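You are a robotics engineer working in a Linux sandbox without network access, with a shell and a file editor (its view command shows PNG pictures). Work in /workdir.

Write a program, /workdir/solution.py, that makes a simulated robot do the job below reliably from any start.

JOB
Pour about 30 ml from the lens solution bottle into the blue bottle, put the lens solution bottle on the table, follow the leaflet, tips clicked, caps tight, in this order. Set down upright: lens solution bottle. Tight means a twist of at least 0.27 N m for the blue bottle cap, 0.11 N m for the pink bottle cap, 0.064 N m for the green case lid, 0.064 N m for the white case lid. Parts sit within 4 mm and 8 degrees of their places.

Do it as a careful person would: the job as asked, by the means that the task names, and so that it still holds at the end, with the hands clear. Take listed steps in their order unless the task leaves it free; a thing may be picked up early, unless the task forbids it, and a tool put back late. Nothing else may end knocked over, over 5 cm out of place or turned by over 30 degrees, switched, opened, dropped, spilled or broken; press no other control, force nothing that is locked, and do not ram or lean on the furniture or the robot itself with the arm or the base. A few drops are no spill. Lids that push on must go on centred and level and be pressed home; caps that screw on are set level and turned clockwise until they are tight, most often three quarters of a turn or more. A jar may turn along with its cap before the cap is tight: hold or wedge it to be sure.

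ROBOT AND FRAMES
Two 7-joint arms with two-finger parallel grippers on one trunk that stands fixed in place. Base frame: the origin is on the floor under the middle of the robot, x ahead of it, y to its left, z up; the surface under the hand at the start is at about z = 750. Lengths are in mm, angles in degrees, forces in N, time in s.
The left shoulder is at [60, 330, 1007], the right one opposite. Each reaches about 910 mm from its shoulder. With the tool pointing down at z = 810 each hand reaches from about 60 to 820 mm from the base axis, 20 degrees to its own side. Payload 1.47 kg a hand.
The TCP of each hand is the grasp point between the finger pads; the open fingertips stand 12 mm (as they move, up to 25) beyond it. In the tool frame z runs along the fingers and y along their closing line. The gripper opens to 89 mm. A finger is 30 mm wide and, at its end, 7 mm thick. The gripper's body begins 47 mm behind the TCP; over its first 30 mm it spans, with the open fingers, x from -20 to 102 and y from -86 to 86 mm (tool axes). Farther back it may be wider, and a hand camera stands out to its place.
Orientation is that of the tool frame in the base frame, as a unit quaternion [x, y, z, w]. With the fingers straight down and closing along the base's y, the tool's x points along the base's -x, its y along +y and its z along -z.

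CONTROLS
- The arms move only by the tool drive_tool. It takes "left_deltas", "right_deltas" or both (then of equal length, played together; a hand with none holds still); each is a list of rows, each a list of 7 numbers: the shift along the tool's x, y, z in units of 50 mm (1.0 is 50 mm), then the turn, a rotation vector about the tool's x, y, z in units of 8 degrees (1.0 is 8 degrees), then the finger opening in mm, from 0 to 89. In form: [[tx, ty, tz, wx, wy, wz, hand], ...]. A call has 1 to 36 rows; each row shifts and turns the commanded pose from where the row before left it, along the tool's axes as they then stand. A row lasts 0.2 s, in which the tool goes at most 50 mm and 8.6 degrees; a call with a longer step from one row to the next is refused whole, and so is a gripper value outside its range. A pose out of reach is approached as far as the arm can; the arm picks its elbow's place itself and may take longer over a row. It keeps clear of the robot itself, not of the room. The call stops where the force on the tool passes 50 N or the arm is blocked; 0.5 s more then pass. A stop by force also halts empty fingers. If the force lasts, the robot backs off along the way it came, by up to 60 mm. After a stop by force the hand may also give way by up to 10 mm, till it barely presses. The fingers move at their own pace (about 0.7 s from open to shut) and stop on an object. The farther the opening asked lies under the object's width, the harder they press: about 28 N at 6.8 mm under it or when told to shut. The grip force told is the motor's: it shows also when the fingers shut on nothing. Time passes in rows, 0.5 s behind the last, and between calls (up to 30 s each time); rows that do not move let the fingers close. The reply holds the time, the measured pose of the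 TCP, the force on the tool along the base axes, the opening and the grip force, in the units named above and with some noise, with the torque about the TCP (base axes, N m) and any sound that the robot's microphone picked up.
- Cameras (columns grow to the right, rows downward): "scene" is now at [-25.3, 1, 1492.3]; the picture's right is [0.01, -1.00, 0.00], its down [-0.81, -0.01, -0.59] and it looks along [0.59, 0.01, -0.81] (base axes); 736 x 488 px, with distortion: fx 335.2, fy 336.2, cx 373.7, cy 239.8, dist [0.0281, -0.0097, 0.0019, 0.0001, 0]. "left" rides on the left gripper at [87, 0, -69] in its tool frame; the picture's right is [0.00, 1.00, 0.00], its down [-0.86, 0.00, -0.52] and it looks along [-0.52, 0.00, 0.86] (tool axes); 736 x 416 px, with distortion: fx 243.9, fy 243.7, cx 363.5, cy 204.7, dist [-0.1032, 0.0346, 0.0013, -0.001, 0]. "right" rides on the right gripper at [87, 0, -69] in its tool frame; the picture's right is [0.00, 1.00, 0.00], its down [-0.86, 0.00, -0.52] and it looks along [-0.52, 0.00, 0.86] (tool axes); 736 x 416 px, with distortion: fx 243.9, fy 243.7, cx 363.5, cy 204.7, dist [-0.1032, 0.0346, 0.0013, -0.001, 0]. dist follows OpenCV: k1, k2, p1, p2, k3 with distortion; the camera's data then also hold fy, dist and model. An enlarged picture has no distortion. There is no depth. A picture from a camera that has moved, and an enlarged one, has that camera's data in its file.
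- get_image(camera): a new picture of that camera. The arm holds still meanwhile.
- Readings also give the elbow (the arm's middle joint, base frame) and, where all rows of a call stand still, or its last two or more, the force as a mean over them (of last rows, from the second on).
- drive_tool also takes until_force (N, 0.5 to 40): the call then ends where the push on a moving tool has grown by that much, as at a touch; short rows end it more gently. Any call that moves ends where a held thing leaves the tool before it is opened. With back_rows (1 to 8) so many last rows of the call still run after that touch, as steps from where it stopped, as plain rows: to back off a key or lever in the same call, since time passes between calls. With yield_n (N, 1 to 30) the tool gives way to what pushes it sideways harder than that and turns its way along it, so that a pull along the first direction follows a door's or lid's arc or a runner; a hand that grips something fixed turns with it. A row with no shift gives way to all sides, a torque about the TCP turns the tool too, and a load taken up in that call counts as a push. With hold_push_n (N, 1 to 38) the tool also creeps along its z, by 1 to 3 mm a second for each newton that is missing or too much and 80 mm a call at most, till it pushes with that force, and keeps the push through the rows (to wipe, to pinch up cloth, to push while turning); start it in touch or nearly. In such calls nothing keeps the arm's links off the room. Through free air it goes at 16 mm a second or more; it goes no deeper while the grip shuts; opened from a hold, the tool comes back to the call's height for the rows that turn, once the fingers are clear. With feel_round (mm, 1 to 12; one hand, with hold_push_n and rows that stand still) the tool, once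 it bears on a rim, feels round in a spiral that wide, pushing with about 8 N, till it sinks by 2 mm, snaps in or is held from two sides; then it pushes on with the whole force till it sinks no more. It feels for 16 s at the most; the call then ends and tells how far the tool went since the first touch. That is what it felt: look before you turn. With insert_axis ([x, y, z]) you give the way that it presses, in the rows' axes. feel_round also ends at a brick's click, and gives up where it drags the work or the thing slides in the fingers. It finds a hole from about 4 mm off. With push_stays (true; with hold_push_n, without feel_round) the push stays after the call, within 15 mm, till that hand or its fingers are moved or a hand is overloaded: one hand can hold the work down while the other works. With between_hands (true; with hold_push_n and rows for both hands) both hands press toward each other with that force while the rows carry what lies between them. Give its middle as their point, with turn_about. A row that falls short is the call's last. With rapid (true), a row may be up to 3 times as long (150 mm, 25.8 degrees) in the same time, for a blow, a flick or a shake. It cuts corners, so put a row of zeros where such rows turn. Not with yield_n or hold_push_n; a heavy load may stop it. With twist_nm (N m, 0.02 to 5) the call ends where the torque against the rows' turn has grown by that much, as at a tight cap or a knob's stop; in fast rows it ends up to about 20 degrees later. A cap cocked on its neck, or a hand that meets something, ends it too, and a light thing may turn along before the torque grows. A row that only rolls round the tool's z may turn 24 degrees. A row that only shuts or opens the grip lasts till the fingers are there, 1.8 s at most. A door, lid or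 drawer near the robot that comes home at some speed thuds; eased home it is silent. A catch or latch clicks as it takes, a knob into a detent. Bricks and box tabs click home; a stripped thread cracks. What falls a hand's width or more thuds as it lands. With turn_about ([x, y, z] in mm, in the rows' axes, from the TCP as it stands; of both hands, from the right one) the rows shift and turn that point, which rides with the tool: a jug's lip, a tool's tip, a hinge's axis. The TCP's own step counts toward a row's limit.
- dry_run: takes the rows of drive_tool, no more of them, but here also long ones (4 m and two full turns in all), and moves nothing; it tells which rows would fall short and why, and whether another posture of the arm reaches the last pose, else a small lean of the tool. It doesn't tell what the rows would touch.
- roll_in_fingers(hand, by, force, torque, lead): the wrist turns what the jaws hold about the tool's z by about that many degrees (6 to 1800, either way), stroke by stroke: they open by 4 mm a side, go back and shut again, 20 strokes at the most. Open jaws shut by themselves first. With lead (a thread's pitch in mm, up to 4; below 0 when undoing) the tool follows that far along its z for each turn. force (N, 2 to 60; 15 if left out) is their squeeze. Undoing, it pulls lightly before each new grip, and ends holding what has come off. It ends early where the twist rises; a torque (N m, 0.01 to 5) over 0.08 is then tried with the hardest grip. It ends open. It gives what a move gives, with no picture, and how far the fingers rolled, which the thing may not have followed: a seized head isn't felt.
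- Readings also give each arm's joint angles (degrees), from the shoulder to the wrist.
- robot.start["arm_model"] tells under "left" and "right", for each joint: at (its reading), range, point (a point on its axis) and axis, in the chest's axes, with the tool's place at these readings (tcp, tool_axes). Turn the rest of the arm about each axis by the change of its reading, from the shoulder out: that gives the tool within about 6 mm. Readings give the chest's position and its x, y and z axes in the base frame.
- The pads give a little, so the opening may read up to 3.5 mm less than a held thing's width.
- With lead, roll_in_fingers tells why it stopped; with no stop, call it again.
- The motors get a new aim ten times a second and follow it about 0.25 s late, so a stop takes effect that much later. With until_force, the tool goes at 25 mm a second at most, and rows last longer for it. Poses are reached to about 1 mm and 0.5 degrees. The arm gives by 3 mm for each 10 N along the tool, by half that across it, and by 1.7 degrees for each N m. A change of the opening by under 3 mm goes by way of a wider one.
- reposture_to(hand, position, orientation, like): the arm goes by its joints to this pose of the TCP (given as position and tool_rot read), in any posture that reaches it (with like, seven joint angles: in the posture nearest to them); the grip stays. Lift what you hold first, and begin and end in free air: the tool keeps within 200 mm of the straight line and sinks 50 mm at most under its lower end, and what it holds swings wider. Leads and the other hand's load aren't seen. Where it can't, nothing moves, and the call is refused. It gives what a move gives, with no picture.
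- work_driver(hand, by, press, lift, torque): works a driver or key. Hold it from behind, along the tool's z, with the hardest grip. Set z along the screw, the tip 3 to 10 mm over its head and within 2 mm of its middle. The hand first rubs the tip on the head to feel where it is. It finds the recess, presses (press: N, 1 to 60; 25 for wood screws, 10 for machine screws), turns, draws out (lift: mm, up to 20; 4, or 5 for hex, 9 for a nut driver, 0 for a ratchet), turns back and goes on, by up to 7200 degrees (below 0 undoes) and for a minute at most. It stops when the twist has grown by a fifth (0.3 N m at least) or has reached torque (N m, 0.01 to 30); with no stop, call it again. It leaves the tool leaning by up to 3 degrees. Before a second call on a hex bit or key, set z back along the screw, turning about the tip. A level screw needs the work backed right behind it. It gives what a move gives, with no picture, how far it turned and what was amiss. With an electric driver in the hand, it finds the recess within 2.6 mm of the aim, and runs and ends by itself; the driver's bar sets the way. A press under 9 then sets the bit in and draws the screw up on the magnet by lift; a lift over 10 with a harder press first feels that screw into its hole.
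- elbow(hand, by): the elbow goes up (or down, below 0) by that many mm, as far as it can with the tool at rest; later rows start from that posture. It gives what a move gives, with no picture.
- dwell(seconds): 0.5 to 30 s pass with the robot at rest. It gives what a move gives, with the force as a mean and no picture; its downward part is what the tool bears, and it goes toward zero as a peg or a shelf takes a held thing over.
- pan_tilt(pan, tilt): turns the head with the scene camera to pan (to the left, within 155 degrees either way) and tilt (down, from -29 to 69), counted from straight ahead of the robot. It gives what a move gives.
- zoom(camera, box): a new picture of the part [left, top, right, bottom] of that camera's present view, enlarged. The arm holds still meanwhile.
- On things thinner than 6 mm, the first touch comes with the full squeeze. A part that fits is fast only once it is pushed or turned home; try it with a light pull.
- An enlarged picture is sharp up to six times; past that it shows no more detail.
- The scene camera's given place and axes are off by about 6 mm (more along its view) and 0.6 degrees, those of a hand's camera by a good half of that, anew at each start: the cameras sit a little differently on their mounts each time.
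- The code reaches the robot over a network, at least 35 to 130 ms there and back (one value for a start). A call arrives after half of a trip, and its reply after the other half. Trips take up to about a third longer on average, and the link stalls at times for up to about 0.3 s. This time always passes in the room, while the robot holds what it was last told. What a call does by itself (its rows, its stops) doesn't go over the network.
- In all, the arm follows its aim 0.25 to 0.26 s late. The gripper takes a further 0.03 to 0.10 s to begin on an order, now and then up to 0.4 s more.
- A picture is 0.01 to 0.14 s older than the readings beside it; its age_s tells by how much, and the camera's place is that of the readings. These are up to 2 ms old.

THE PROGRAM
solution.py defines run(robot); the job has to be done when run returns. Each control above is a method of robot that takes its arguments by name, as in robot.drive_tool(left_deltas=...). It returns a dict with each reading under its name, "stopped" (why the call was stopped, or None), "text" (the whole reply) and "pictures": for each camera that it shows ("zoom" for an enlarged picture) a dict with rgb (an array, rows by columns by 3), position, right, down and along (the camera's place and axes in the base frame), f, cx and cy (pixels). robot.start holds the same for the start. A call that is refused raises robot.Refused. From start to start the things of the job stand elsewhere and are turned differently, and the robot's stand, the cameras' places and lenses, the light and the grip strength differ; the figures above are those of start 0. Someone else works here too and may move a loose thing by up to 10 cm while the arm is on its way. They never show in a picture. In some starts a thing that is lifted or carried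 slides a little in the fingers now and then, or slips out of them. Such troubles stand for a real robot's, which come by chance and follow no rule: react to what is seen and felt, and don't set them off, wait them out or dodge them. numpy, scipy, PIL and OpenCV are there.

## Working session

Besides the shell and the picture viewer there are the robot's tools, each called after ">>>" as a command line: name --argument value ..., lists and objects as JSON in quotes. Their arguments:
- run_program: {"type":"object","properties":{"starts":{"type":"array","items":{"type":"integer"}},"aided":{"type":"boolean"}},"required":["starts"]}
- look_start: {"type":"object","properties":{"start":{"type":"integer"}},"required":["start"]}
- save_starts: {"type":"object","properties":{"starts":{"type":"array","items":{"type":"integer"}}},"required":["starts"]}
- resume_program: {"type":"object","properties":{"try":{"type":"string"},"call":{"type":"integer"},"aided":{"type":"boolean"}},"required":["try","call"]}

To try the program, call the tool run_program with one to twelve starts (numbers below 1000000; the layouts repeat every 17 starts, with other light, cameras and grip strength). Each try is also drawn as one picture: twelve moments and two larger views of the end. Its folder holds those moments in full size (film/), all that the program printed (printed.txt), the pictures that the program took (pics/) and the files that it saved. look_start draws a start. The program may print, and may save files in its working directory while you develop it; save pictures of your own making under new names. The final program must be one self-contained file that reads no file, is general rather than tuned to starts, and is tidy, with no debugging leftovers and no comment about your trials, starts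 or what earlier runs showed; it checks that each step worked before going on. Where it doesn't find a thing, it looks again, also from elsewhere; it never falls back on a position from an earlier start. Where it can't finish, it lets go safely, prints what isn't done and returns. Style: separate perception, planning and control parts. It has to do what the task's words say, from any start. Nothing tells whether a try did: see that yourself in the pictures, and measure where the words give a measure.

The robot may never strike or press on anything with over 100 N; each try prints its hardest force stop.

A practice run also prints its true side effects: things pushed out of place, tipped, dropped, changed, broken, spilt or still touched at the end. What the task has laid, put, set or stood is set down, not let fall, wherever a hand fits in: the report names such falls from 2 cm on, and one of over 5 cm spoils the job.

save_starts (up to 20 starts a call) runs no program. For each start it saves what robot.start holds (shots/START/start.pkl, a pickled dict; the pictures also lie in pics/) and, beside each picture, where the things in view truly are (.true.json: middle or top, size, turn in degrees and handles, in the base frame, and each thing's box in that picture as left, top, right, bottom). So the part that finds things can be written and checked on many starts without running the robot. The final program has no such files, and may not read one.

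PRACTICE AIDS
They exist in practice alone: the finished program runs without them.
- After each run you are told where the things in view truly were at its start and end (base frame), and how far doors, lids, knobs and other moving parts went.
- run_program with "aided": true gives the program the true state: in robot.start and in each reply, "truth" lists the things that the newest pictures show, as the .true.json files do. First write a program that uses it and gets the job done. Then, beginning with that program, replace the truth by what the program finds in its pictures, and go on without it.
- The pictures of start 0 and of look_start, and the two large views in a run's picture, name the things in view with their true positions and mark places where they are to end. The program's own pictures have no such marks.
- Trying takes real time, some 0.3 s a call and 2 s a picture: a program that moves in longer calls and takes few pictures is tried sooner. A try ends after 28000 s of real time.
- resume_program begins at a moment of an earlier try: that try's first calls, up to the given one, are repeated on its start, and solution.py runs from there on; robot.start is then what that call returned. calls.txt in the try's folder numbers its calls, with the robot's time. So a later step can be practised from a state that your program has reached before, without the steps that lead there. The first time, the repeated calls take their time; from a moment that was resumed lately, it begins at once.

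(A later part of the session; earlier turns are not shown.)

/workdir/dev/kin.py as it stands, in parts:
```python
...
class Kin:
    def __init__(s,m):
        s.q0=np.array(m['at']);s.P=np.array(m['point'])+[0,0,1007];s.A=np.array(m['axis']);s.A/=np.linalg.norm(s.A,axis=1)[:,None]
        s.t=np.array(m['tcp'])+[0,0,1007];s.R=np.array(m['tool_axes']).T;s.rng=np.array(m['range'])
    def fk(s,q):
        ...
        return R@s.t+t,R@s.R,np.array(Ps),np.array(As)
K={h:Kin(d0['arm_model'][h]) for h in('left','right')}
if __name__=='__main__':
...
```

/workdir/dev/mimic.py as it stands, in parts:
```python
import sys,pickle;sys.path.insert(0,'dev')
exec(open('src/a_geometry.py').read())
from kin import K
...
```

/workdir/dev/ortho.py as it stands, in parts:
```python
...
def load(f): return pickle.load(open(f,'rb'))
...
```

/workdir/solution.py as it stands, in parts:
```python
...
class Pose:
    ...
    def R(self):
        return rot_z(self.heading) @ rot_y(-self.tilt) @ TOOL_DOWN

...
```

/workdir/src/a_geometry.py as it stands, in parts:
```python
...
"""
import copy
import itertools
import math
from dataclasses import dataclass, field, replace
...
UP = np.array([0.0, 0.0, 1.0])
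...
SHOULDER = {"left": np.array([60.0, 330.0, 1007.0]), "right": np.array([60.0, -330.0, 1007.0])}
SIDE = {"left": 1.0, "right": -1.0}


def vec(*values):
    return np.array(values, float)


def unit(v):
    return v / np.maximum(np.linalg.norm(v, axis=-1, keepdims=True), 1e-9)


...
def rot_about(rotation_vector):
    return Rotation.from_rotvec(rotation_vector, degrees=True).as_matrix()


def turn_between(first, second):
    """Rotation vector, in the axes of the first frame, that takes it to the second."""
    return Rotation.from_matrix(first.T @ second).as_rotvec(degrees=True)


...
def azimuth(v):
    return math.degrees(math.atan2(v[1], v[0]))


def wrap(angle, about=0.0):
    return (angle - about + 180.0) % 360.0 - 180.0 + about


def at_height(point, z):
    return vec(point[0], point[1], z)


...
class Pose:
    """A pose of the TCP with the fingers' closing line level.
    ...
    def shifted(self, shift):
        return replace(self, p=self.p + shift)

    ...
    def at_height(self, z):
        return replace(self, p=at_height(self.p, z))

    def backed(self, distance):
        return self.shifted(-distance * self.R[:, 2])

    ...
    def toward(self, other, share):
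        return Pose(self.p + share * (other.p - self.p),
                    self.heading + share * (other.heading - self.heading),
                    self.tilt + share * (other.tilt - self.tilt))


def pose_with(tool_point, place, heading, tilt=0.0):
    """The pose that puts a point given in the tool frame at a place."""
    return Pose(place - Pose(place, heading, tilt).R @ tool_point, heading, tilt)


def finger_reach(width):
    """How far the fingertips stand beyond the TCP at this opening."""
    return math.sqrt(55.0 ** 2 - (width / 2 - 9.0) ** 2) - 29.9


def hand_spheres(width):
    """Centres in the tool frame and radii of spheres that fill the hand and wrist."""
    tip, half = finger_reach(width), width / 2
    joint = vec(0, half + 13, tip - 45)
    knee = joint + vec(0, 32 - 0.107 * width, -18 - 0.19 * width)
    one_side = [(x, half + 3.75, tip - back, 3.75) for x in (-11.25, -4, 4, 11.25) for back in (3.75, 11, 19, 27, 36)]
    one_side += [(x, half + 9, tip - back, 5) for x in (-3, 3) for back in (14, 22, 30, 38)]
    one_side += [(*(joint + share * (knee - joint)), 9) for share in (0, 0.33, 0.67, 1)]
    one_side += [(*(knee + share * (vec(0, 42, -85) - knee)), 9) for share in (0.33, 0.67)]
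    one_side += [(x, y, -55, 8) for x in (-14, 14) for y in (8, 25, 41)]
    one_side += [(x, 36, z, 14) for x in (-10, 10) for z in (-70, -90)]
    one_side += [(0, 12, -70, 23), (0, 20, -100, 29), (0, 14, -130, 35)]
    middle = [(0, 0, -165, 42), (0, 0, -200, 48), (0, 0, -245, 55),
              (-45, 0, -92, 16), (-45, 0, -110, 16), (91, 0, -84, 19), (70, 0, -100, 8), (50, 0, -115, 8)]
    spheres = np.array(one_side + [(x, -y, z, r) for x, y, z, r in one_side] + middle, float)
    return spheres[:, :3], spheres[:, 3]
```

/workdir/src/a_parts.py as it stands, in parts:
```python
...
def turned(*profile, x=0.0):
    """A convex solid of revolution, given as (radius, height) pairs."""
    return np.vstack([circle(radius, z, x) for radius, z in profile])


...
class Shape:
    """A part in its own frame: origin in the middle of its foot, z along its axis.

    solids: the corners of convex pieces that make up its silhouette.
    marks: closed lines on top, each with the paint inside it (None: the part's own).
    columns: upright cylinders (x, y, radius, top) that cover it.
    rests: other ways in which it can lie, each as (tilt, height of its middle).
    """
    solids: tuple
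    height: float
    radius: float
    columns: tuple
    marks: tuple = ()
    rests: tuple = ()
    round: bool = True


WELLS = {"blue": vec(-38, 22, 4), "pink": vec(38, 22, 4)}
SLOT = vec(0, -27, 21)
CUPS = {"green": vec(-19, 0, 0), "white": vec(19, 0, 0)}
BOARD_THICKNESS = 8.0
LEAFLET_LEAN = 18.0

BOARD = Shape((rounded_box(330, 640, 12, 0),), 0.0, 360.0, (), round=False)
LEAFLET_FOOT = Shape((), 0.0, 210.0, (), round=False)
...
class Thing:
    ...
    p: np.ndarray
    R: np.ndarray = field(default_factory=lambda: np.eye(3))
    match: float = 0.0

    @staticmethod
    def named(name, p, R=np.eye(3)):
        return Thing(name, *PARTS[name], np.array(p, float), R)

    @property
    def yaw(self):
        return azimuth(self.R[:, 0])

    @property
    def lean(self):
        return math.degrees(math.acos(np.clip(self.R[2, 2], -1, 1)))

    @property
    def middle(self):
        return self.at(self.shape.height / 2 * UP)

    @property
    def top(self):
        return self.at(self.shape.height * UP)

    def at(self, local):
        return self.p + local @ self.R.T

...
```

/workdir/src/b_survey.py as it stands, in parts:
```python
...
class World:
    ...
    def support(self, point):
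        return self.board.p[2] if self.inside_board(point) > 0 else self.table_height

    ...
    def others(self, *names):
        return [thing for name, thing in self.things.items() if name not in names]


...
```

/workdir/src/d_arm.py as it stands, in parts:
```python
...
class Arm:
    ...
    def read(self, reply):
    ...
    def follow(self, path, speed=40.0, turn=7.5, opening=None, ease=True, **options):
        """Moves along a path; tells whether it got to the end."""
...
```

View /workdir/runs/027_start6/pics/000_scene.png

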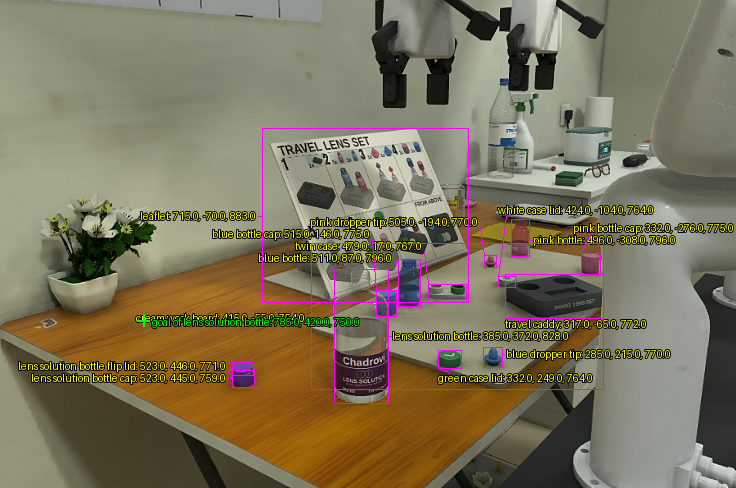

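View /workdir/runs/012_start6/film.png

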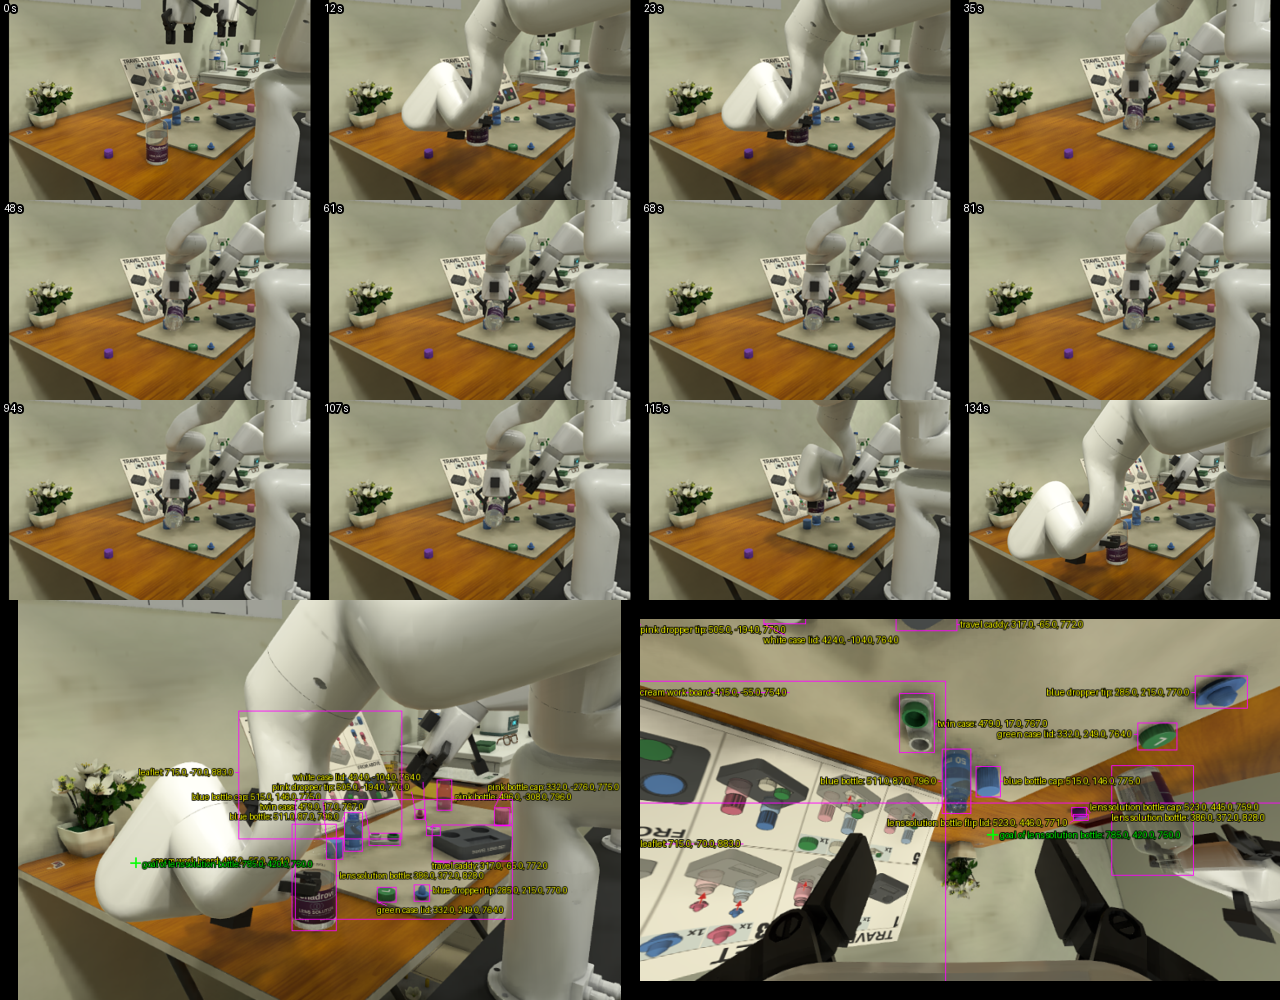

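```bash
cd /workdir
sed -n '/^def run/,$p' runs/023_start6/solution.py; cut -c1-170 runs/023_start6/printed.txt | sed -n '1,4p;14,34p'; sed -n '/^def run/,$p' runs/020_start6/solution.py;  cut -c1-170 runs/020_start6/printed.txt | tail -22
```

```text
def run(robot):
    robot.start=robot.dwell(seconds=.5)
    L=Arm(robot,'left');A=Arm(robot,'right')
    T=truth(robot.get_image(camera='scene'),'twin case','travel caddy','white case lid','green case lid')
    cy=T['travel caddy']['yaw'];Rc=rot_z(cy)
    cup=np.array(T['twin case']['centre'])+Rc@[19,0,0]
    K=np.array(T['white case lid']['centre'])
    G=Pose(at_height(K,758+5+finger_reach(31)),40)
    A.move(G.at_height(920),G.raised(40),opening=45)
    A.move(G,speed=15);A.settle(G);A.grip(0);show(A,'grip')
    A.move(G.raised(120));truth(zoom(A,A.p-[0,0,25],30,'l_held'),'white case lid')
    hd=cy+180+32
    S=Pose(at_height(cup,797+5+finger_reach(31)),hd)
    A.move(S.raised(90));A.move(S.raised(2),speed=10);A.settle(S.raised(2))
    def both(n): truth(zoom(A,at_height(cup,795),35,n),'white case lid','twin case','travel caddy')
    both('l_above')
    A.touch(S.raised(-14),3);show(A,'down');both('l_down')
    G=A.aim
    for k in range(22):
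        if k: A.grip(0)
        ok=A.follow([G.turned(-24).raised(-1.5)],turn=8,ease=False,twist_nm=0.07);show(A,'turn%d'%k)
        if not ok or A.moment[2]>.06: break
        G=G.raised(-.15)
        A.grip(35);A.move(G,turn=8,ease=False)
        if k%3==0: both('s%d'%k)
    both('seat')
    for k in range(3):
        A.grip(35);A.move(G);A.grip(0);A.move(G.raised(-4))
        for i in range(8):
            A.follow([A.aim.turned(-3)],ease=False);A.read(robot.dwell(seconds=.5))
            print(k,i,A.moment,A.force,A.width,notes(A.reply)[:-1])
        both('t%d'%k)
   TRUTH twin case [294.0, -57.0, 788.0] -118.0 0 [779.0, 797.0]
   TRUTH travel caddy [318.0, -70.0, 772.0] -117.0 0 [758.0, 786.0]
   TRUTH white case lid [424.0, -104.0, 764.0] -80.0 0 [758.0, 771.0]
   TRUTH green case lid [332.0, 249.0, 764.0] -67.0 0 [758.0, 771.0]
turn0 t 160.9 p [285.5 -73.8 818.7] err [0.13 0.13 0.7 ] [-0.25 -0.04 -0.04] F [-1.  -0.7  3.1] M [-0.04 -0.03  0.01] w 30.7 28.3  right joints allow a turn about the too
   TRUTH white case lid [286.0, -74.0, 796.0] -48.0 0 [790.0, 803.0]
   TRUTH twin case [295.0, -57.0, 788.0] -118.0 0 [779.0, 797.0]
   TRUTH travel caddy [318.0, -70.0, 772.0] -117.0 0 [758.0, 786.0]
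turn1 t 166.0 p [285.8 -73.1 818.7] err [0.43 0.83 0.85] [0.09 0.07 0.22] F [ 0.2 -1.7  5.2] M [ 0.04 -0.01  0.  ] w 30.8 27.6  right joints allow a turn about the tool's
turn2 t 171.2 p [285.7 -74.2 818. ] err [ 0.33 -0.27  0.3 ] [ 0.09  0.07 -0.2 ] F [0.  1.4 0. ] M [-0.04  0.02  0.  ] w 31.0 28.1  right joints allow a turn about the too
turn3 t 176.2 p [285.9 -74.4 818.5] err [ 0.53 -0.47  0.95] [0.03 0.16 0.12] F [ 1.  -0.2  2.5] M [-0.01  0.02  0.02] w 30.8 28.4  right joints allow a turn about the too
   TRUTH white case lid [286.0, -74.0, 796.0] -118.0 0 [789.0, 802.0]
   TRUTH twin case [295.0, -57.0, 788.0] -118.0 0 [779.0, 797.0]
   TRUTH travel caddy [318.0, -70.0, 772.0] -117.0 0 [758.0, 786.0]
turn4 t 181.3 p [285.3 -73.4 818.2] err [-0.07  0.53  0.8 ] [-0.19 -0.13 -0.04] F [0.  0.5 0.1] M [-0.01  0.01  0.  ] w 30.8 28.2  right joints allow a turn about the too
turn5 t 186.4 p [285.4 -73.1 818.5] err [0.03 0.83 1.25] [-0.16  0.03 -0.29] F [-1.  -0.5  2.7] M [-0.01  0.01  0.01] w 30.8 27.8  right joints allow a turn about the too
turn6 t 191.4 p [285.5 -73.7 818.1] err [0.13 0.23 1.  ] [ 0.16 -0.03  0.22] F [-1.  -0.8  2.5] M [0.02 0.03 0.02] w 30.3 27.4  right joints allow a turn about the tool's
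   TRUTH white case lid [285.0, -73.0, 795.0] 171.0 0 [789.0, 802.0]
   TRUTH twin case [295.0, -57.0, 788.0] -119.0 0 [779.0, 797.0]
   TRUTH travel caddy [318.0, -70.0, 772.0] -117.0 0 [758.0, 786.0]
turn7 t 196.4 p [285.3 -73.4 817.8] err [-0.07  0.53  0.85] [ 0.09  0.07 -0.29] F [-0.9 -1.5  5. ] M [ 0.03 -0.01  0.  ] w 31.1 28.4  right joints allow a turn about the 
turn8 t 201.6 p [285.6 -73.9 817.8] err [0.23 0.03 1.  ] [-0.07  0.09 -0.04] F [-0.7 -1.3  2.5] M [-0.01 -0.01  0.01] w 30.6 28.0  right joints allow a turn about the too
turn9 t 206.6 p [285.2 -73.3 816.6] err [-0.17  0.63 -0.05] [-0.07  0.09 -0.04] F [ 0.2 -1.   0.6] M [-0.01 -0.04  0.05] w 30.6 28.2  right joints allow a turn about the 
   TRUTH white case lid [285.0, -73.0, 795.0] 99.0 0 [788.0, 801.0]
   TRUTH twin case [294.0, -57.0, 788.0] -119.0 0 [779.0, 797.0]
def run(robot):
    robot.start=robot.dwell(seconds=.5)
    L=Arm(robot,'left');A=Arm(robot,'right')
    T=truth(robot.get_image(camera='scene'),'twin case','travel caddy','white case lid','green case lid')
    C=np.array(T['travel caddy']['centre']);cy=T['travel caddy']['yaw'];Rc=rot_z(cy)
    K=np.array(T['twin case']['centre']);ky=T['twin case']['yaw']
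    A.move(A.aim.at_height(950))
    G=Pose(at_height(K,758+10+finger_reach(63)),ky+90)
    A.move(G.at_height(950),G.raised(50),opening=73);zoom(A,at_height(K,770),45,'k_pre')
    A.move(G,speed=15);A.settle(G);A.grip(0);show(A,'grip')
    truth(zoom(A,at_height(K,770),45,'k_grip'),'twin case')
    A.move(G.raised(110));truth(zoom(A,A.p-[0,0,25],45,'k_held'),'twin case')
    slot=C+Rc@[0,-27,0]
    S=Pose(at_height(slot,786+10+finger_reach(63)),cy+90)
    A.move(S.raised(90))
    L.move(dlook(at_height(slot,790),230,-60,70+20));show(L,'L',1)
    A.move(S.raised(2),speed=15);A.settle(S.raised(2))
    def both(n): truth(zoom(A,at_height(slot,790),45,n),'twin case','travel caddy');zoom(L,at_height(slot,790),45,n+'2')
    both('k_above')
    for d in ((0,0),(0,.7),(0,-.7),(.7,0),(-.7,0),(.7,.7),(-.7,-.7),(.7,-.7),(-.7,.7)):
        S2=S.shifted(vec(*d,0));A.move(S2.raised(1.5));A.settle(S2.raised(1.5))
        A.touch(S2.raised(-14),3);show(A,'down')
        if A.p[2]<S.p[2]-3:break
    both('k_down')
    A.touch(A.aim.raised(-5),8);show(A,'down');both('k_press')
    A.grip(70);A.move(S.raised(100));both('k_done')
   TRUTH twin case [479.0, 17.0, 767.0] 34.0 0 [758.0, 776.0]
   TRUTH travel caddy [318.0, -70.0, 772.0] -117.0 0 [758.0, 786.0]
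   TRUTH white case lid [424.0, -104.0, 764.0] -80.0 0 [758.0, 771.0]
   TRUTH green case lid [332.0, 249.0, 764.0] -67.0 0 [758.0, 771.0]
grip t 111.6 p [478.2  16.6 788.9] err [-0.68 -0.04  1.1 ] [-0.05 -0.1   0.05] F [-0.03  0.11  0.5 ] M [ 0.01  0.   -0.03] w 62.7 27.9  right joints allow a turn about th
   TRUTH twin case [478.0, 16.0, 767.0] 34.0 0 [758.0, 777.0]
   TRUTH twin case [480.0, 16.0, 876.0] 34.0 0 [867.0, 886.0]
Traceback (most recent call last):
  File "solution.py", line 302, in run
    L.move(dlook(at_height(slot,790),230,-60,70+20));show(L,'L',1)
    ~~~~~~^^^^^^^^^^^^^^^^^^^^^^^^^^^^^^^^^^^^^^^^^^
  File "solution.py", line 232, in move
    raise Setback(f"the {self.name} arm was held up on its way")
<run_path>.Setback: the left arm was held up on its way
```

```bash
cd /workdir && grep -v TRUTH runs/023_start6/printed.txt | cut -c1-120 | sed -n '15,42p'; grep -m1 'joints allow' runs/023_start6/printed.txt | cut -c110-; sed -n '/^def run/,$p' runs/019_start6/solution.py | tail -32;  grep -v TRUTH runs/019_start6/printed.txt | cut -c1-125 | tail -36
```

```text
0 1 [-0.04  0.07  0.09] [-2.7  -1.26  7.29] 30.8 []
0 2 [-0.03  0.05  0.08] [-3.22 -1.06  6.91] 30.8 []
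0 3 [-0.04  0.01  0.08] [-2.83 -0.65  9.17] 30.8 []
0 4 [-0.05  0.04  0.24] [-3.37 -0.59  9.21] 30.8 []
0 5 [-0.01  0.01  0.3 ] [-1.    1.05  8.  ] 30.8 []
0 6 [-0.01 -0.01  0.31] [-1.06  0.44  8.16] 30.8 []
0 7 [0.02 0.   0.3 ] [-0.86  0.51  8.29] 30.8 []
1 0 [ 0.12 -0.01  0.3 ] [-1.29  0.71  6.36] 30.5 []
1 1 [ 0.07 -0.04  0.31] [-1.48  1.48  7.64] 30.5 []
1 2 [-0.02 -0.01  0.38] [-1.25  0.21  8.22] 30.5 []
1 3 [ 0.03 -0.02  0.28] [-0.57  0.93  7.8 ] 30.5 []
1 4 [ 0.01 -0.05  0.35] [-2.04 -0.47  8.67] 30.5 []
1 5 [-0.04 -0.01  0.31] [-0.77 -1.22  8.57] 30.5 []
1 6 [-0.01  0.04  0.27] [-0.24  1.01  6.61] 30.5 []
1 7 [-0.03  0.09  0.28] [-0.08  0.54  8.77] 30.5 []
2 0 [0.02 0.09 0.19] [-1.99 -3.71  8.03] 31.4 []
2 1 [0.05 0.16 0.28] [-2.5  -2.91  9.03] 31.4 []
2 2 [0.05 0.13 0.21] [-1.54 -0.88  6.72] 30.7 []
2 3 [0.02 0.14 0.25] [-2.06 -1.52  7.09] 30.7 []
2 4 [0.08 0.13 0.24] [-1.74 -0.46  6.32] 30.7 []
2 5 [0.06 0.13 0.21] [-1.87  0.06  6.63] 30.7 []
2 6 [0.02 0.08 0.23] [-0.55 -0.74  6.23] 30.7 []
2 7 [0.09 0.06 0.16] [0.18 1.08 3.57] 30.7 []
.02  0.   -0.01] w 30.7 28.2  right joints allow a turn about the tool's z of: [190.0, -210.0]
def run(robot):
    robot.start=robot.dwell(seconds=.5)
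    L=Arm(robot,'left');A=Arm(robot,'right')
    T=truth(robot.get_image(camera='scene'),'pink bottle','pink bottle cap','travel caddy')
    B=np.array(T['pink bottle']['centre'])
    A.move(A.aim.at_height(1000))
    L.move(Pose(vec(400,100,1100),-40),opening=40)
    hd=110
    H=pose_with(vec(0,0,14),at_height(B,808),hd,76)
    print([(rel,round(gap(H,35,Pose(at_height(B,845+finger_reach(40)),hd+rel),40))) for rel in range(-180,1,10)])
    A.move(H.backed(70).at_height(1000),H.backed(70),opening=50)
    A.move(H,speed=15);A.settle(H);A.grip(0);show(A,'hold',1);print(A.reply['right_elbow'])
    G=Pose(at_height(B,845+finger_reach(32)),hd-118)
    L.move(G.at_height(1000));L.move(G);L.settle(G);show(L,'at',1)
    n=0
    for k in range(22):
        L.grip(0)
        fine=False
        ok=L.follow([G.turned(-36)],turn=7.3,ease=False,twist_nm=0.1);show(L,'turn%d'%k)
        if not ok: break
        L.grip(38);L.move(G,turn=7.5,ease=False)
        if k%3==0: truth(zoom(A,at_height(B,840),40,'s%d'%k),'pink bottle','pink bottle cap')
    truth(zoom(A,at_height(B,840),40,'seat'),'pink bottle','pink bottle cap')
    for k in range(5):
        L.grip(38);L.move(G);L.grip(0)
        for i in range(9):
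            L.follow([L.aim.turned(-4)],ease=False);L.read(robot.dwell(seconds=.5))
            print(k,i,L.moment,L.force,L.width,A.robot and L.reply['right_moment'],notes(L.reply)[:-1])
        truth(zoom(A,at_height(B,840),40,'t%d'%k),'pink bottle','pink bottle cap')
1 0 [-0.09  0.01  0.58] [ 0.13 -2.84 -0.15] 31.8 [-0.09, -0.07, -0.59] []
1 1 [-0.14 -0.07  0.74] [ 1.66 -2.45  0.  ] 31.8 [-0.01, -0.01, -0.69] []
1 2 [-0.09 -0.03  0.75] [ 1.72 -1.92 -0.22] 31.8 [0.03, -0.06, -0.73] []
1 3 [-0.01 -0.1   0.73] [ 2.3  -0.37 -1.78] 31.8 [0.05, -0.07, -0.66] []
1 4 [-0.05 -0.12  0.61] [ 1.96 -1.11 -2.09] 31.8 [0.02, 0.04, -0.57] []
1 5 [-0.15 -0.13  0.54] [ 2.01 -1.63 -3.04] 31.8 [0.06, 0.0, -0.51] []
1 6 [-0.1  -0.05  0.48] [ 1.72 -2.   -3.18] 31.8 [0.05, 0.0, -0.45] []
1 7 [-0.03 -0.04  0.37] [ 1.87 -1.37 -2.9 ] 31.8 [0.04, 0.03, -0.35] []
1 8 [-0.13 -0.09  0.57] [ 2.5  -1.82 -3.1 ] 31.8 [0.07, -0.05, -0.53] []
2 0 [ 0.   -0.07  0.54] [ 0.35 -1.35  0.  ] 32.0 [-0.03, 0.01, -0.58] []
2 1 [-0.12  0.05  0.59] [-0.09 -1.4  -0.15] 32.0 [0.02, 0.0, -0.61] []
2 2 [ 0.02 -0.06  0.77] [0.77 0.42 0.03] 32.0 [-0.01, 0.02, -0.78] []
2 3 [-0.02 -0.09  0.77] [ 0.69 -0.83  0.12] 32.0 [-0.01, 0.0, -0.72] []
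2 4 [ 0.02 -0.04  0.66] [ 0.98 -0.15 -0.05] 32.0 [0.01, 0.07, -0.68] []
2 5 [-0.04 -0.14  0.62] [ 1.92 -0.29  0.25] 32.0 [0.01, 0.04, -0.61] []
2 6 [ 0.08 -0.09  0.54] [2.05 0.94 0.18] 32.0 [0.04, -0.04, -0.51] []
2 7 [-0.03 -0.11  0.44] [ 1.51 -0.59  0.  ] 32.0 [0.02, 0.05, -0.43] []
2 8 [-0.08 -0.19  0.41] [ 2.47 -0.84  0.18] 32.0 [0.03, 0.05, -0.36] []
3 0 [-0.15  0.    0.44] [-1.42 -3.08  0.19] 31.8 [-0.04, 0.04, -0.47] []
3 1 [-0.07  0.07  0.51] [-1.65 -1.76  0.23] 31.8 [-0.02, 0.03, -0.6] []
3 2 [-0.02 -0.04  0.53] [-0.02  0.78  0.41] 31.8 [0.03, 0.04, -0.6] []
3 3 [-0.06 -0.02  0.72] [ 0.37 -1.05  1.9 ] 31.8 [-0.01, 0.04, -0.73] []
3 4 [0.   0.01 0.81] [-0.69 -0.19  1.24] 31.8 [-0.05, 0.04, -0.79] []
3 5 [-0.06  0.    0.7 ] [-0.95 -0.76  2.54] 31.8 [-0.03, 0.04, -0.75] []
3 6 [-0.08 -0.03  0.64] [-0.01 -1.05  2.38] 31.8 [-0.04, 0.05, -0.63] []
3 7 [-0.02  0.06  0.57] [-1.03  0.19  1.05] 31.8 [0.03, 0.04, -0.58] []
3 8 [-0.07 -0.05  0.5 ] [-0.87 -0.82  2.28] 31.8 [-0.04, 0.08, -0.49] []
4 0 [-0.04 -0.01  0.47] [-0.95 -0.51 -0.02] 31.9 [0.05, 0.09, -0.47] []
4 1 [-0.12  0.    0.3 ] [-1.95 -1.46  0.  ] 31.9 [0.01, 0.08, -0.3] []
4 2 [-0.12 -0.01  0.54] [-1.52 -1.06  0.17] 31.9 [0.12, 0.06, -0.58] []
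4 3 [-0.06 -0.09  0.65] [ 0.22 -1.02 -0.13] 31.9 [0.03, 0.05, -0.64] []
4 4 [-0.07 -0.05  0.73] [ 0.18 -0.96  0.15] 31.9 [0.03, -0.02, -0.74] []
4 5 [-0.01 -0.03  0.78] [ 1.47 -0.55  0.  ] 31.9 [0.01, -0.04, -0.73] []
4 6 [-0.03 -0.05  0.72] [ 1.17 -1.11 -0.08] 31.9 [0.04, -0.01, -0.67] []
4 7 [-0.14 -0.07  0.62] [ 1.37 -2.09  0.42] 31.9 [0.01, 0.05, -0.59] []
4 8 [ 0.01 -0.09  0.51] [ 2.51  0.02 -0.07] 31.9 [0.04, -0.04, -0.52] []
```

```bash
cd /workdir && python3 -c "
import pickle,numpy as np
from scipy.spatial.transform import Rotation as Ro
np.set_printoptions(precision=3,suppress=True,linewidth=200)
S=set()
for s in range(34):
    d=pickle.load(open(f'shots/{s}/start.pkl','rb'))
    for h in('left','right'):
        p=d['pictures'][h];R=Ro.from_quat(d[h+'_tool_rot']).as_matrix()
        S.add(str((np.round(R.T@(p['position']-np.array(d[h+'_position'])),0)+0,np.round(R.T@p['along'],2)+0,p['f'],p['cx'],p['cy'],p['dist'][:2],p['rgb'].shape,np.round(d['chest position'])+0)))
print(len(S));print(*sorted(S)[:8],sep='\n')
"
```

```text
14
(array([ 85.,   0., -69.]), array([-0.52,  0.  ,  0.86]), 243.9, 363.5, 204.7, array([-0.103,  0.035]), (416, 736, 3), array([   0.,    0., 1007.]))
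(array([ 85.,   1., -66.]), array([-0.52,  0.  ,  0.86]), 243.9, 363.5, 204.7, array([-0.103,  0.035]), (416, 736, 3), array([   0.,    0., 1007.]))
(array([ 85.,   1., -69.]), array([-0.52,  0.  ,  0.86]), 243.9, 363.5, 204.7, array([-0.103,  0.035]), (416, 736, 3), array([   0.,    0., 1007.]))
(array([ 86.,   0., -69.]), array([-0.52,  0.  ,  0.85]), 243.9, 363.5, 204.7, array([-0.103,  0.035]), (416, 736, 3), array([   0.,    0., 1007.]))
(array([ 86.,   0., -69.]), array([-0.52,  0.  ,  0.86]), 243.9, 363.5, 204.7, array([-0.103,  0.035]), (416, 736, 3), array([   0.,    0., 1007.]))
(array([ 86.,   1., -69.]), array([-0.52,  0.  ,  0.86]), 243.9, 363.5, 204.7, array([-0.103,  0.035]), (416, 736, 3), array([   0.,    0., 1007.]))
(array([ 86.,  -1., -69.]), array([-0.52,  0.  ,  0.86]), 243.9, 363.5, 204.7, array([-0.103,  0.035]), (416, 736, 3), array([   0.,    0., 1007.]))
(array([ 87.,   0., -68.]), array([-0.52,  0.  ,  0.86]), 243.9, 363.5, 204.7, array([-0.103,  0.035]), (416, 736, 3), array([   0.,    0., 1007.]))
```

```bash
cd /workdir && python3 - <<'E'
import re
p='src/a_geometry.py';s=open(p).read()
s=s.replace("import copy\n","import copy\nimport functools\n")
s=s.replace('''SIDE = {"left": 1.0, "right": -1.0}
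''','''SIDE = {"left": 1.0, "right": -1.0}
CAMERA_PLACE = np.array([87.0, 0.0, -69.0])
CAMERA_SIGHT = np.array([-0.517, 0.0, 0.856])
CAMERA_TILT = 31.0
OPEN = 89.0
''')
s=s.replace('''def finger_reach(width):''','''def pose_looking_at(place, distance, heading, tilt=CAMERA_TILT):
    """The pose that has a place in the middle of the hand's picture; by default seen from straight above."""
    return pose_with(CAMERA_PLACE + distance * CAMERA_SIGHT, place, heading, tilt)


def finger_reach(width):''')
s=s.replace("def hand_spheres(width):","@functools.lru_cache(maxsize=None)\ndef hand_spheres(width):")
open(p,'w').write(s)
p='src/a_parts.py';s=open(p).read()
s=s.replace("LEAFLET_LEAN = 18.0","LEAFLET_LEAN = 25.0\nLEAFLET_HEIGHT = 265.0")
s=s.replace('''    round: bool = True

''','''    round: bool = True

    @functools.cached_property
    def surface(self):
        """Points spread over the sides."""
        rings = [solid.reshape(-1, 48, 3)[:, ::3] for solid in self.solids]
        return np.vstack([np.linspace(low, high, 2 + int((high[0, 2] - low[0, 2]) / 14)).reshape(-1, 3)
                          for stack in rings for low, high in zip(stack, stack[1:])])

''',1)
s=s.replace('''    def at(self, local):''','''    @property
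    def columns(self):
        """Upright cylinders (x, y, radius, top) that cover it where it is."""
        if self.lean < 8:
            return [(*self.at(vec(x, y, top / 2))[:2], radius, self.p[2] + top) for x, y, radius, top in self.shape.columns]
        top, radius = self.at(self.shape.surface)[:, 2].max(), self.shape.radius
        return [(*self.at(share * self.shape.height * UP)[:2], radius, top) for share in (0.15, 0.5, 0.85)]

    def at(self, local):''')
open(p,'w').write(s)
E
cat > src/c_reach.py <<'E'


# =============================================================================
# Planning: where an arm can go
# =============================================================================

TRAVEL_HEIGHT = 970.0


class Chain:
    """An arm's kinematics. Like the robot's controller, it follows the tool by the least joint motion."""

    def __init__(self, start, name):
        model, origin, axes = start["arm_model"][name], start["chest position"], np.array(start["chest axes"])
        self.name = name
        self.readings = vec(*model["at"])
        self.points = origin + np.array([*model["point"], model["tcp"]]) @ axes
        self.axes = unit(np.array(model["axis"]) @ axes)
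        self.tool = (np.array(model["tool_axes"]) @ axes).T
        self.low, self.high = np.array(model["range"]).T + [[8], [-8]]
        self.low[3] = 38.0  # The elbow is straight at 23 degrees.

    def forward(self, joints):
        """Points on the joints' axes with the TCP last, the axes, and the tool's orientation."""
        turns = rot_about(self.axes * (joints - self.readings)[:, None])
        frames = np.array(list(itertools.accumulate(turns, np.matmul)))
        links = np.einsum("nij,nj->ni", frames, np.diff(self.points, axis=0))
        points = np.cumsum(np.vstack([self.points[0], links]), axis=0)
        return points, np.einsum("nij,nj->ni", frames, self.axes), frames[-1] @ self.tool

    def track(self, joints, pose):
        """The joints that take the tool on to a nearby pose; None if it is out of reach."""
        goal = pose.R
        for _ in range(6):
            points, axes, R = self.forward(joints)
            error = np.concatenate([(pose.p - points[-1]) / 300, np.radians(R @ turn_between(R, goal))])
            if np.linalg.norm(error) < 0.004:
                return joints
            jacobian = np.vstack([np.cross(axes, points[-1] - points[:-1]).T / 300, axes.T])
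            change = np.degrees(jacobian.T @ np.linalg.solve(jacobian @ jacobian.T + 1e-4 * np.eye(6), error))
            joints = joints + change * min(1.0, 30.0 / np.abs(change).max())
        return None

    def slack(self, joints):
        return np.minimum(joints - self.low, self.high - joints)

    def spheres(self, joints):
        """Centres and radii of spheres that fill the wrist, the forearm and the upper arm."""
        points, axes, _ = self.forward(joints)
        shoulder, elbow, wrist = points[0], points[3], points[4]
        bend = wrist + 0.55 * axes[4] * (axes[4] @ (elbow - wrist))
        centres = np.vstack([wrist, np.linspace(wrist, bend, 5)[1:], np.linspace(bend, elbow, 4)[1:],
                             np.linspace(elbow, shoulder, 4)[1:]])
        return centres, np.repeat([58.0, 52.0, 62.0, 70.0], [1, 4, 3, 3])


@dataclass(frozen=True, eq=False)
class Stance:
    """An arm at a pose, with its fingers' opening and what they hold (in the tool frame)."""
    chain: Chain
    pose: Pose
    joints: np.ndarray
    width: float
    load: Thing = None

    def spheres(self):
        centres, radii = hand_spheres(round(self.width))
        if self.load:
            surface = self.load.at(self.load.shape.surface)
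            centres, radii = np.vstack([centres, surface]), np.concatenate([radii, np.full(len(surface), 0.5)])
        arm_centres, arm_radii = self.chain.spheres(self.joints)
        return np.vstack([self.pose.p + centres @ self.pose.R.T, arm_centres]), np.concatenate([radii, arm_radii])

    def facing(self, poses):
        """The same poses, their headings changed by whole turns to suit the last joint."""
        middle = np.mean([pose.heading for pose in poses])
        turns = wrap(middle, azimuth(poses[-1].p - SHOULDER[self.chain.name])) - middle
        return [pose.turned(turns) for pose in poses]

    def along(self, path, step, turn):
        """The stances on the way along a path; the last is None if the arm cannot follow."""
        stance, least = self, np.minimum(self.chain.slack(self.joints) - 1.0, 0.0)
        for goal in path:
            start = stance.pose
            spin = abs(goal.heading - start.heading) + abs(goal.tilt - start.tilt)
            count = max(1, math.ceil(max(np.linalg.norm(goal.p - start.p) / step, spin / turn)))
            for index in range(1, count + 1):
                pose = start.toward(goal, index / count)
                joints = self.chain.track(stance.joints, pose)
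                if joints is None or np.any(self.chain.slack(joints) < least):
                    yield None
                    return
                stance = replace(stance, pose=pose, joints=joints)
                yield stance

    def strain(self):
        """A cost that grows near the joints' limits."""
        return float(np.sum(np.maximum(1 - self.chain.slack(self.joints) / 25, 0) ** 2))


class Room:
    """What an arm has to keep clear of: the table, things on it, the leaflet and the other arm."""

    def __init__(self, world, other, ignored=()):
        self.world, self.other = world, other.spheres()
        columns = [(*shoulder[:2], 62.0, 900.0) for shoulder in SHOULDER.values()]
        if world:
            columns += [column for thing in world.others(*ignored) for column in thing.columns] + world.clutter
        self.columns = np.array(columns)

    def gaps(self, stance):
        """The least distance to each column, the table, the leaflet and the other arm."""
        centres, radii = stance.spheres()
        gaps = np.full(len(self.columns) + 3, 60.0)
        low = centres[:, 2] - radii < self.columns[:, 3].max() + 20
        if low.any():
            flat = distance.cdist(centres[low, :2], self.columns[:, :2]) - self.columns[:, 2]
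            above = centres[low, 2:] - self.columns[:, 3]
            outside = np.hypot(np.maximum(flat, 0), np.maximum(above, 0))
            gaps[:-3] = (outside + np.minimum(np.maximum(flat, above), 0) - radii[low, None]).min(axis=0)
        if self.world:
            gaps[-3] = (centres[:, 2] - radii - self.world.support(centres, radii / 3)).min()
            gaps[-2] = (self.world.off_leaflet(centres) - radii).min() - 8
        gaps[-1] = (distance.cdist(centres, self.other[0]) - radii[:, None] - self.other[1]).min() - 4
        return gaps


def crowding(gaps):
    """A cost that grows as things come close."""
    return float(np.sum(np.sort(np.maximum(1 - gaps / 20, 0) ** 2)[-8:]))


@dataclass(frozen=True, eq=False)
class Course:
    """A way (path) to the first of some working poses, and the stance at the last of them."""
    path: list
    poses: list
    end: Stance
    cost: float


def walk(stance, path, room, margin):
    """The stance at a path's end; None if it is out of reach or passes closer to something than its ends."""
    stances = list(stance.along(path, 20.0, 8.0))
    if stances[-1] is None:
        return None
    needed = np.minimum(np.minimum(room.gaps(stance), np.maximum(room.gaps(stances[-1]), 1.0)) - 0.5, margin)
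    return stances[-1] if all(np.all(room.gaps(between) >= needed) for between in stances) else None


def routes(start, goal, lowest):
    """Ways between two poses: up, over and down at rising heights, then with the turn made in the open."""
    for level in (lowest, lowest + 50, max(lowest + 100, 1040), 1130):
        up, over = start.at_height(max(level, start.p[2])), goal.at_height(max(level, goal.p[2]))
        yield [up, over, goal]
    for level in (max(lowest, 1020), 1130):
        middle = vec(430, np.clip((start.p[1] + goal.p[1]) / 2, -400, 400), level)
        up, over = start.at_height(max(level, start.p[2])), goal.at_height(max(level, goal.p[2]))
        yield [up, Pose(middle, start.heading), Pose(middle, goal.heading), over, goal]


def courses(stance, options, room, lowest=TRAVEL_HEIGHT):
    """The options (cost, working poses) that the arm can carry out, the most promising first."""
    ranked = []
    for cost, poses in options:
        poses = stance.facing(poses)
        keys = [stance]
        for pose in poses:
            keys.append(keys[-1] and list(keys[-1].along([pose], 150.0, 45.0))[-1])
        if keys[-1]:
            gaps = np.min([room.gaps(key) for key in keys[1:]], axis=0)
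            if gaps.min() > 0.0:
                turn = abs(poses[0].heading - stance.pose.heading)
                ranked.append((cost + crowding(gaps) + keys[-1].strain() + turn / 1000, poses))
    for cost, poses in sorted(ranked, key=lambda entry: entry[0]):
        for path in routes(stance.pose, poses[0], lowest):
            there = walk(stance, path, room, 10.0)
            end = there and walk(there, poses, room, 0.5)
            if end:
                yield Course(path, poses, end, cost)
                break


def best_course(*arguments, **options):
    return next(courses(*arguments, **options), None)
E
python3 - <<'E'
p='/workdir/src/a_geometry.py';s=open(p).read()
s=s.replace("from scipy.spatial.transform","from scipy.spatial import distance\nfrom scipy.spatial.transform")
s=s.replace("def backed(self, distance):\n        return self.shifted(-distance * self.R[:, 2])","def backed(self, length):\n        return self.shifted(-length * self.R[:, 2])")
s=s.replace("def pose_looking_at(place, distance, heading","def pose_looking_at(place, length, heading").replace("CAMERA_PLACE + distance * CAMERA_SIGHT","CAMERA_PLACE + length * CAMERA_SIGHT")
open(p,'w').write(s)
E
```

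```text
(no output)
```

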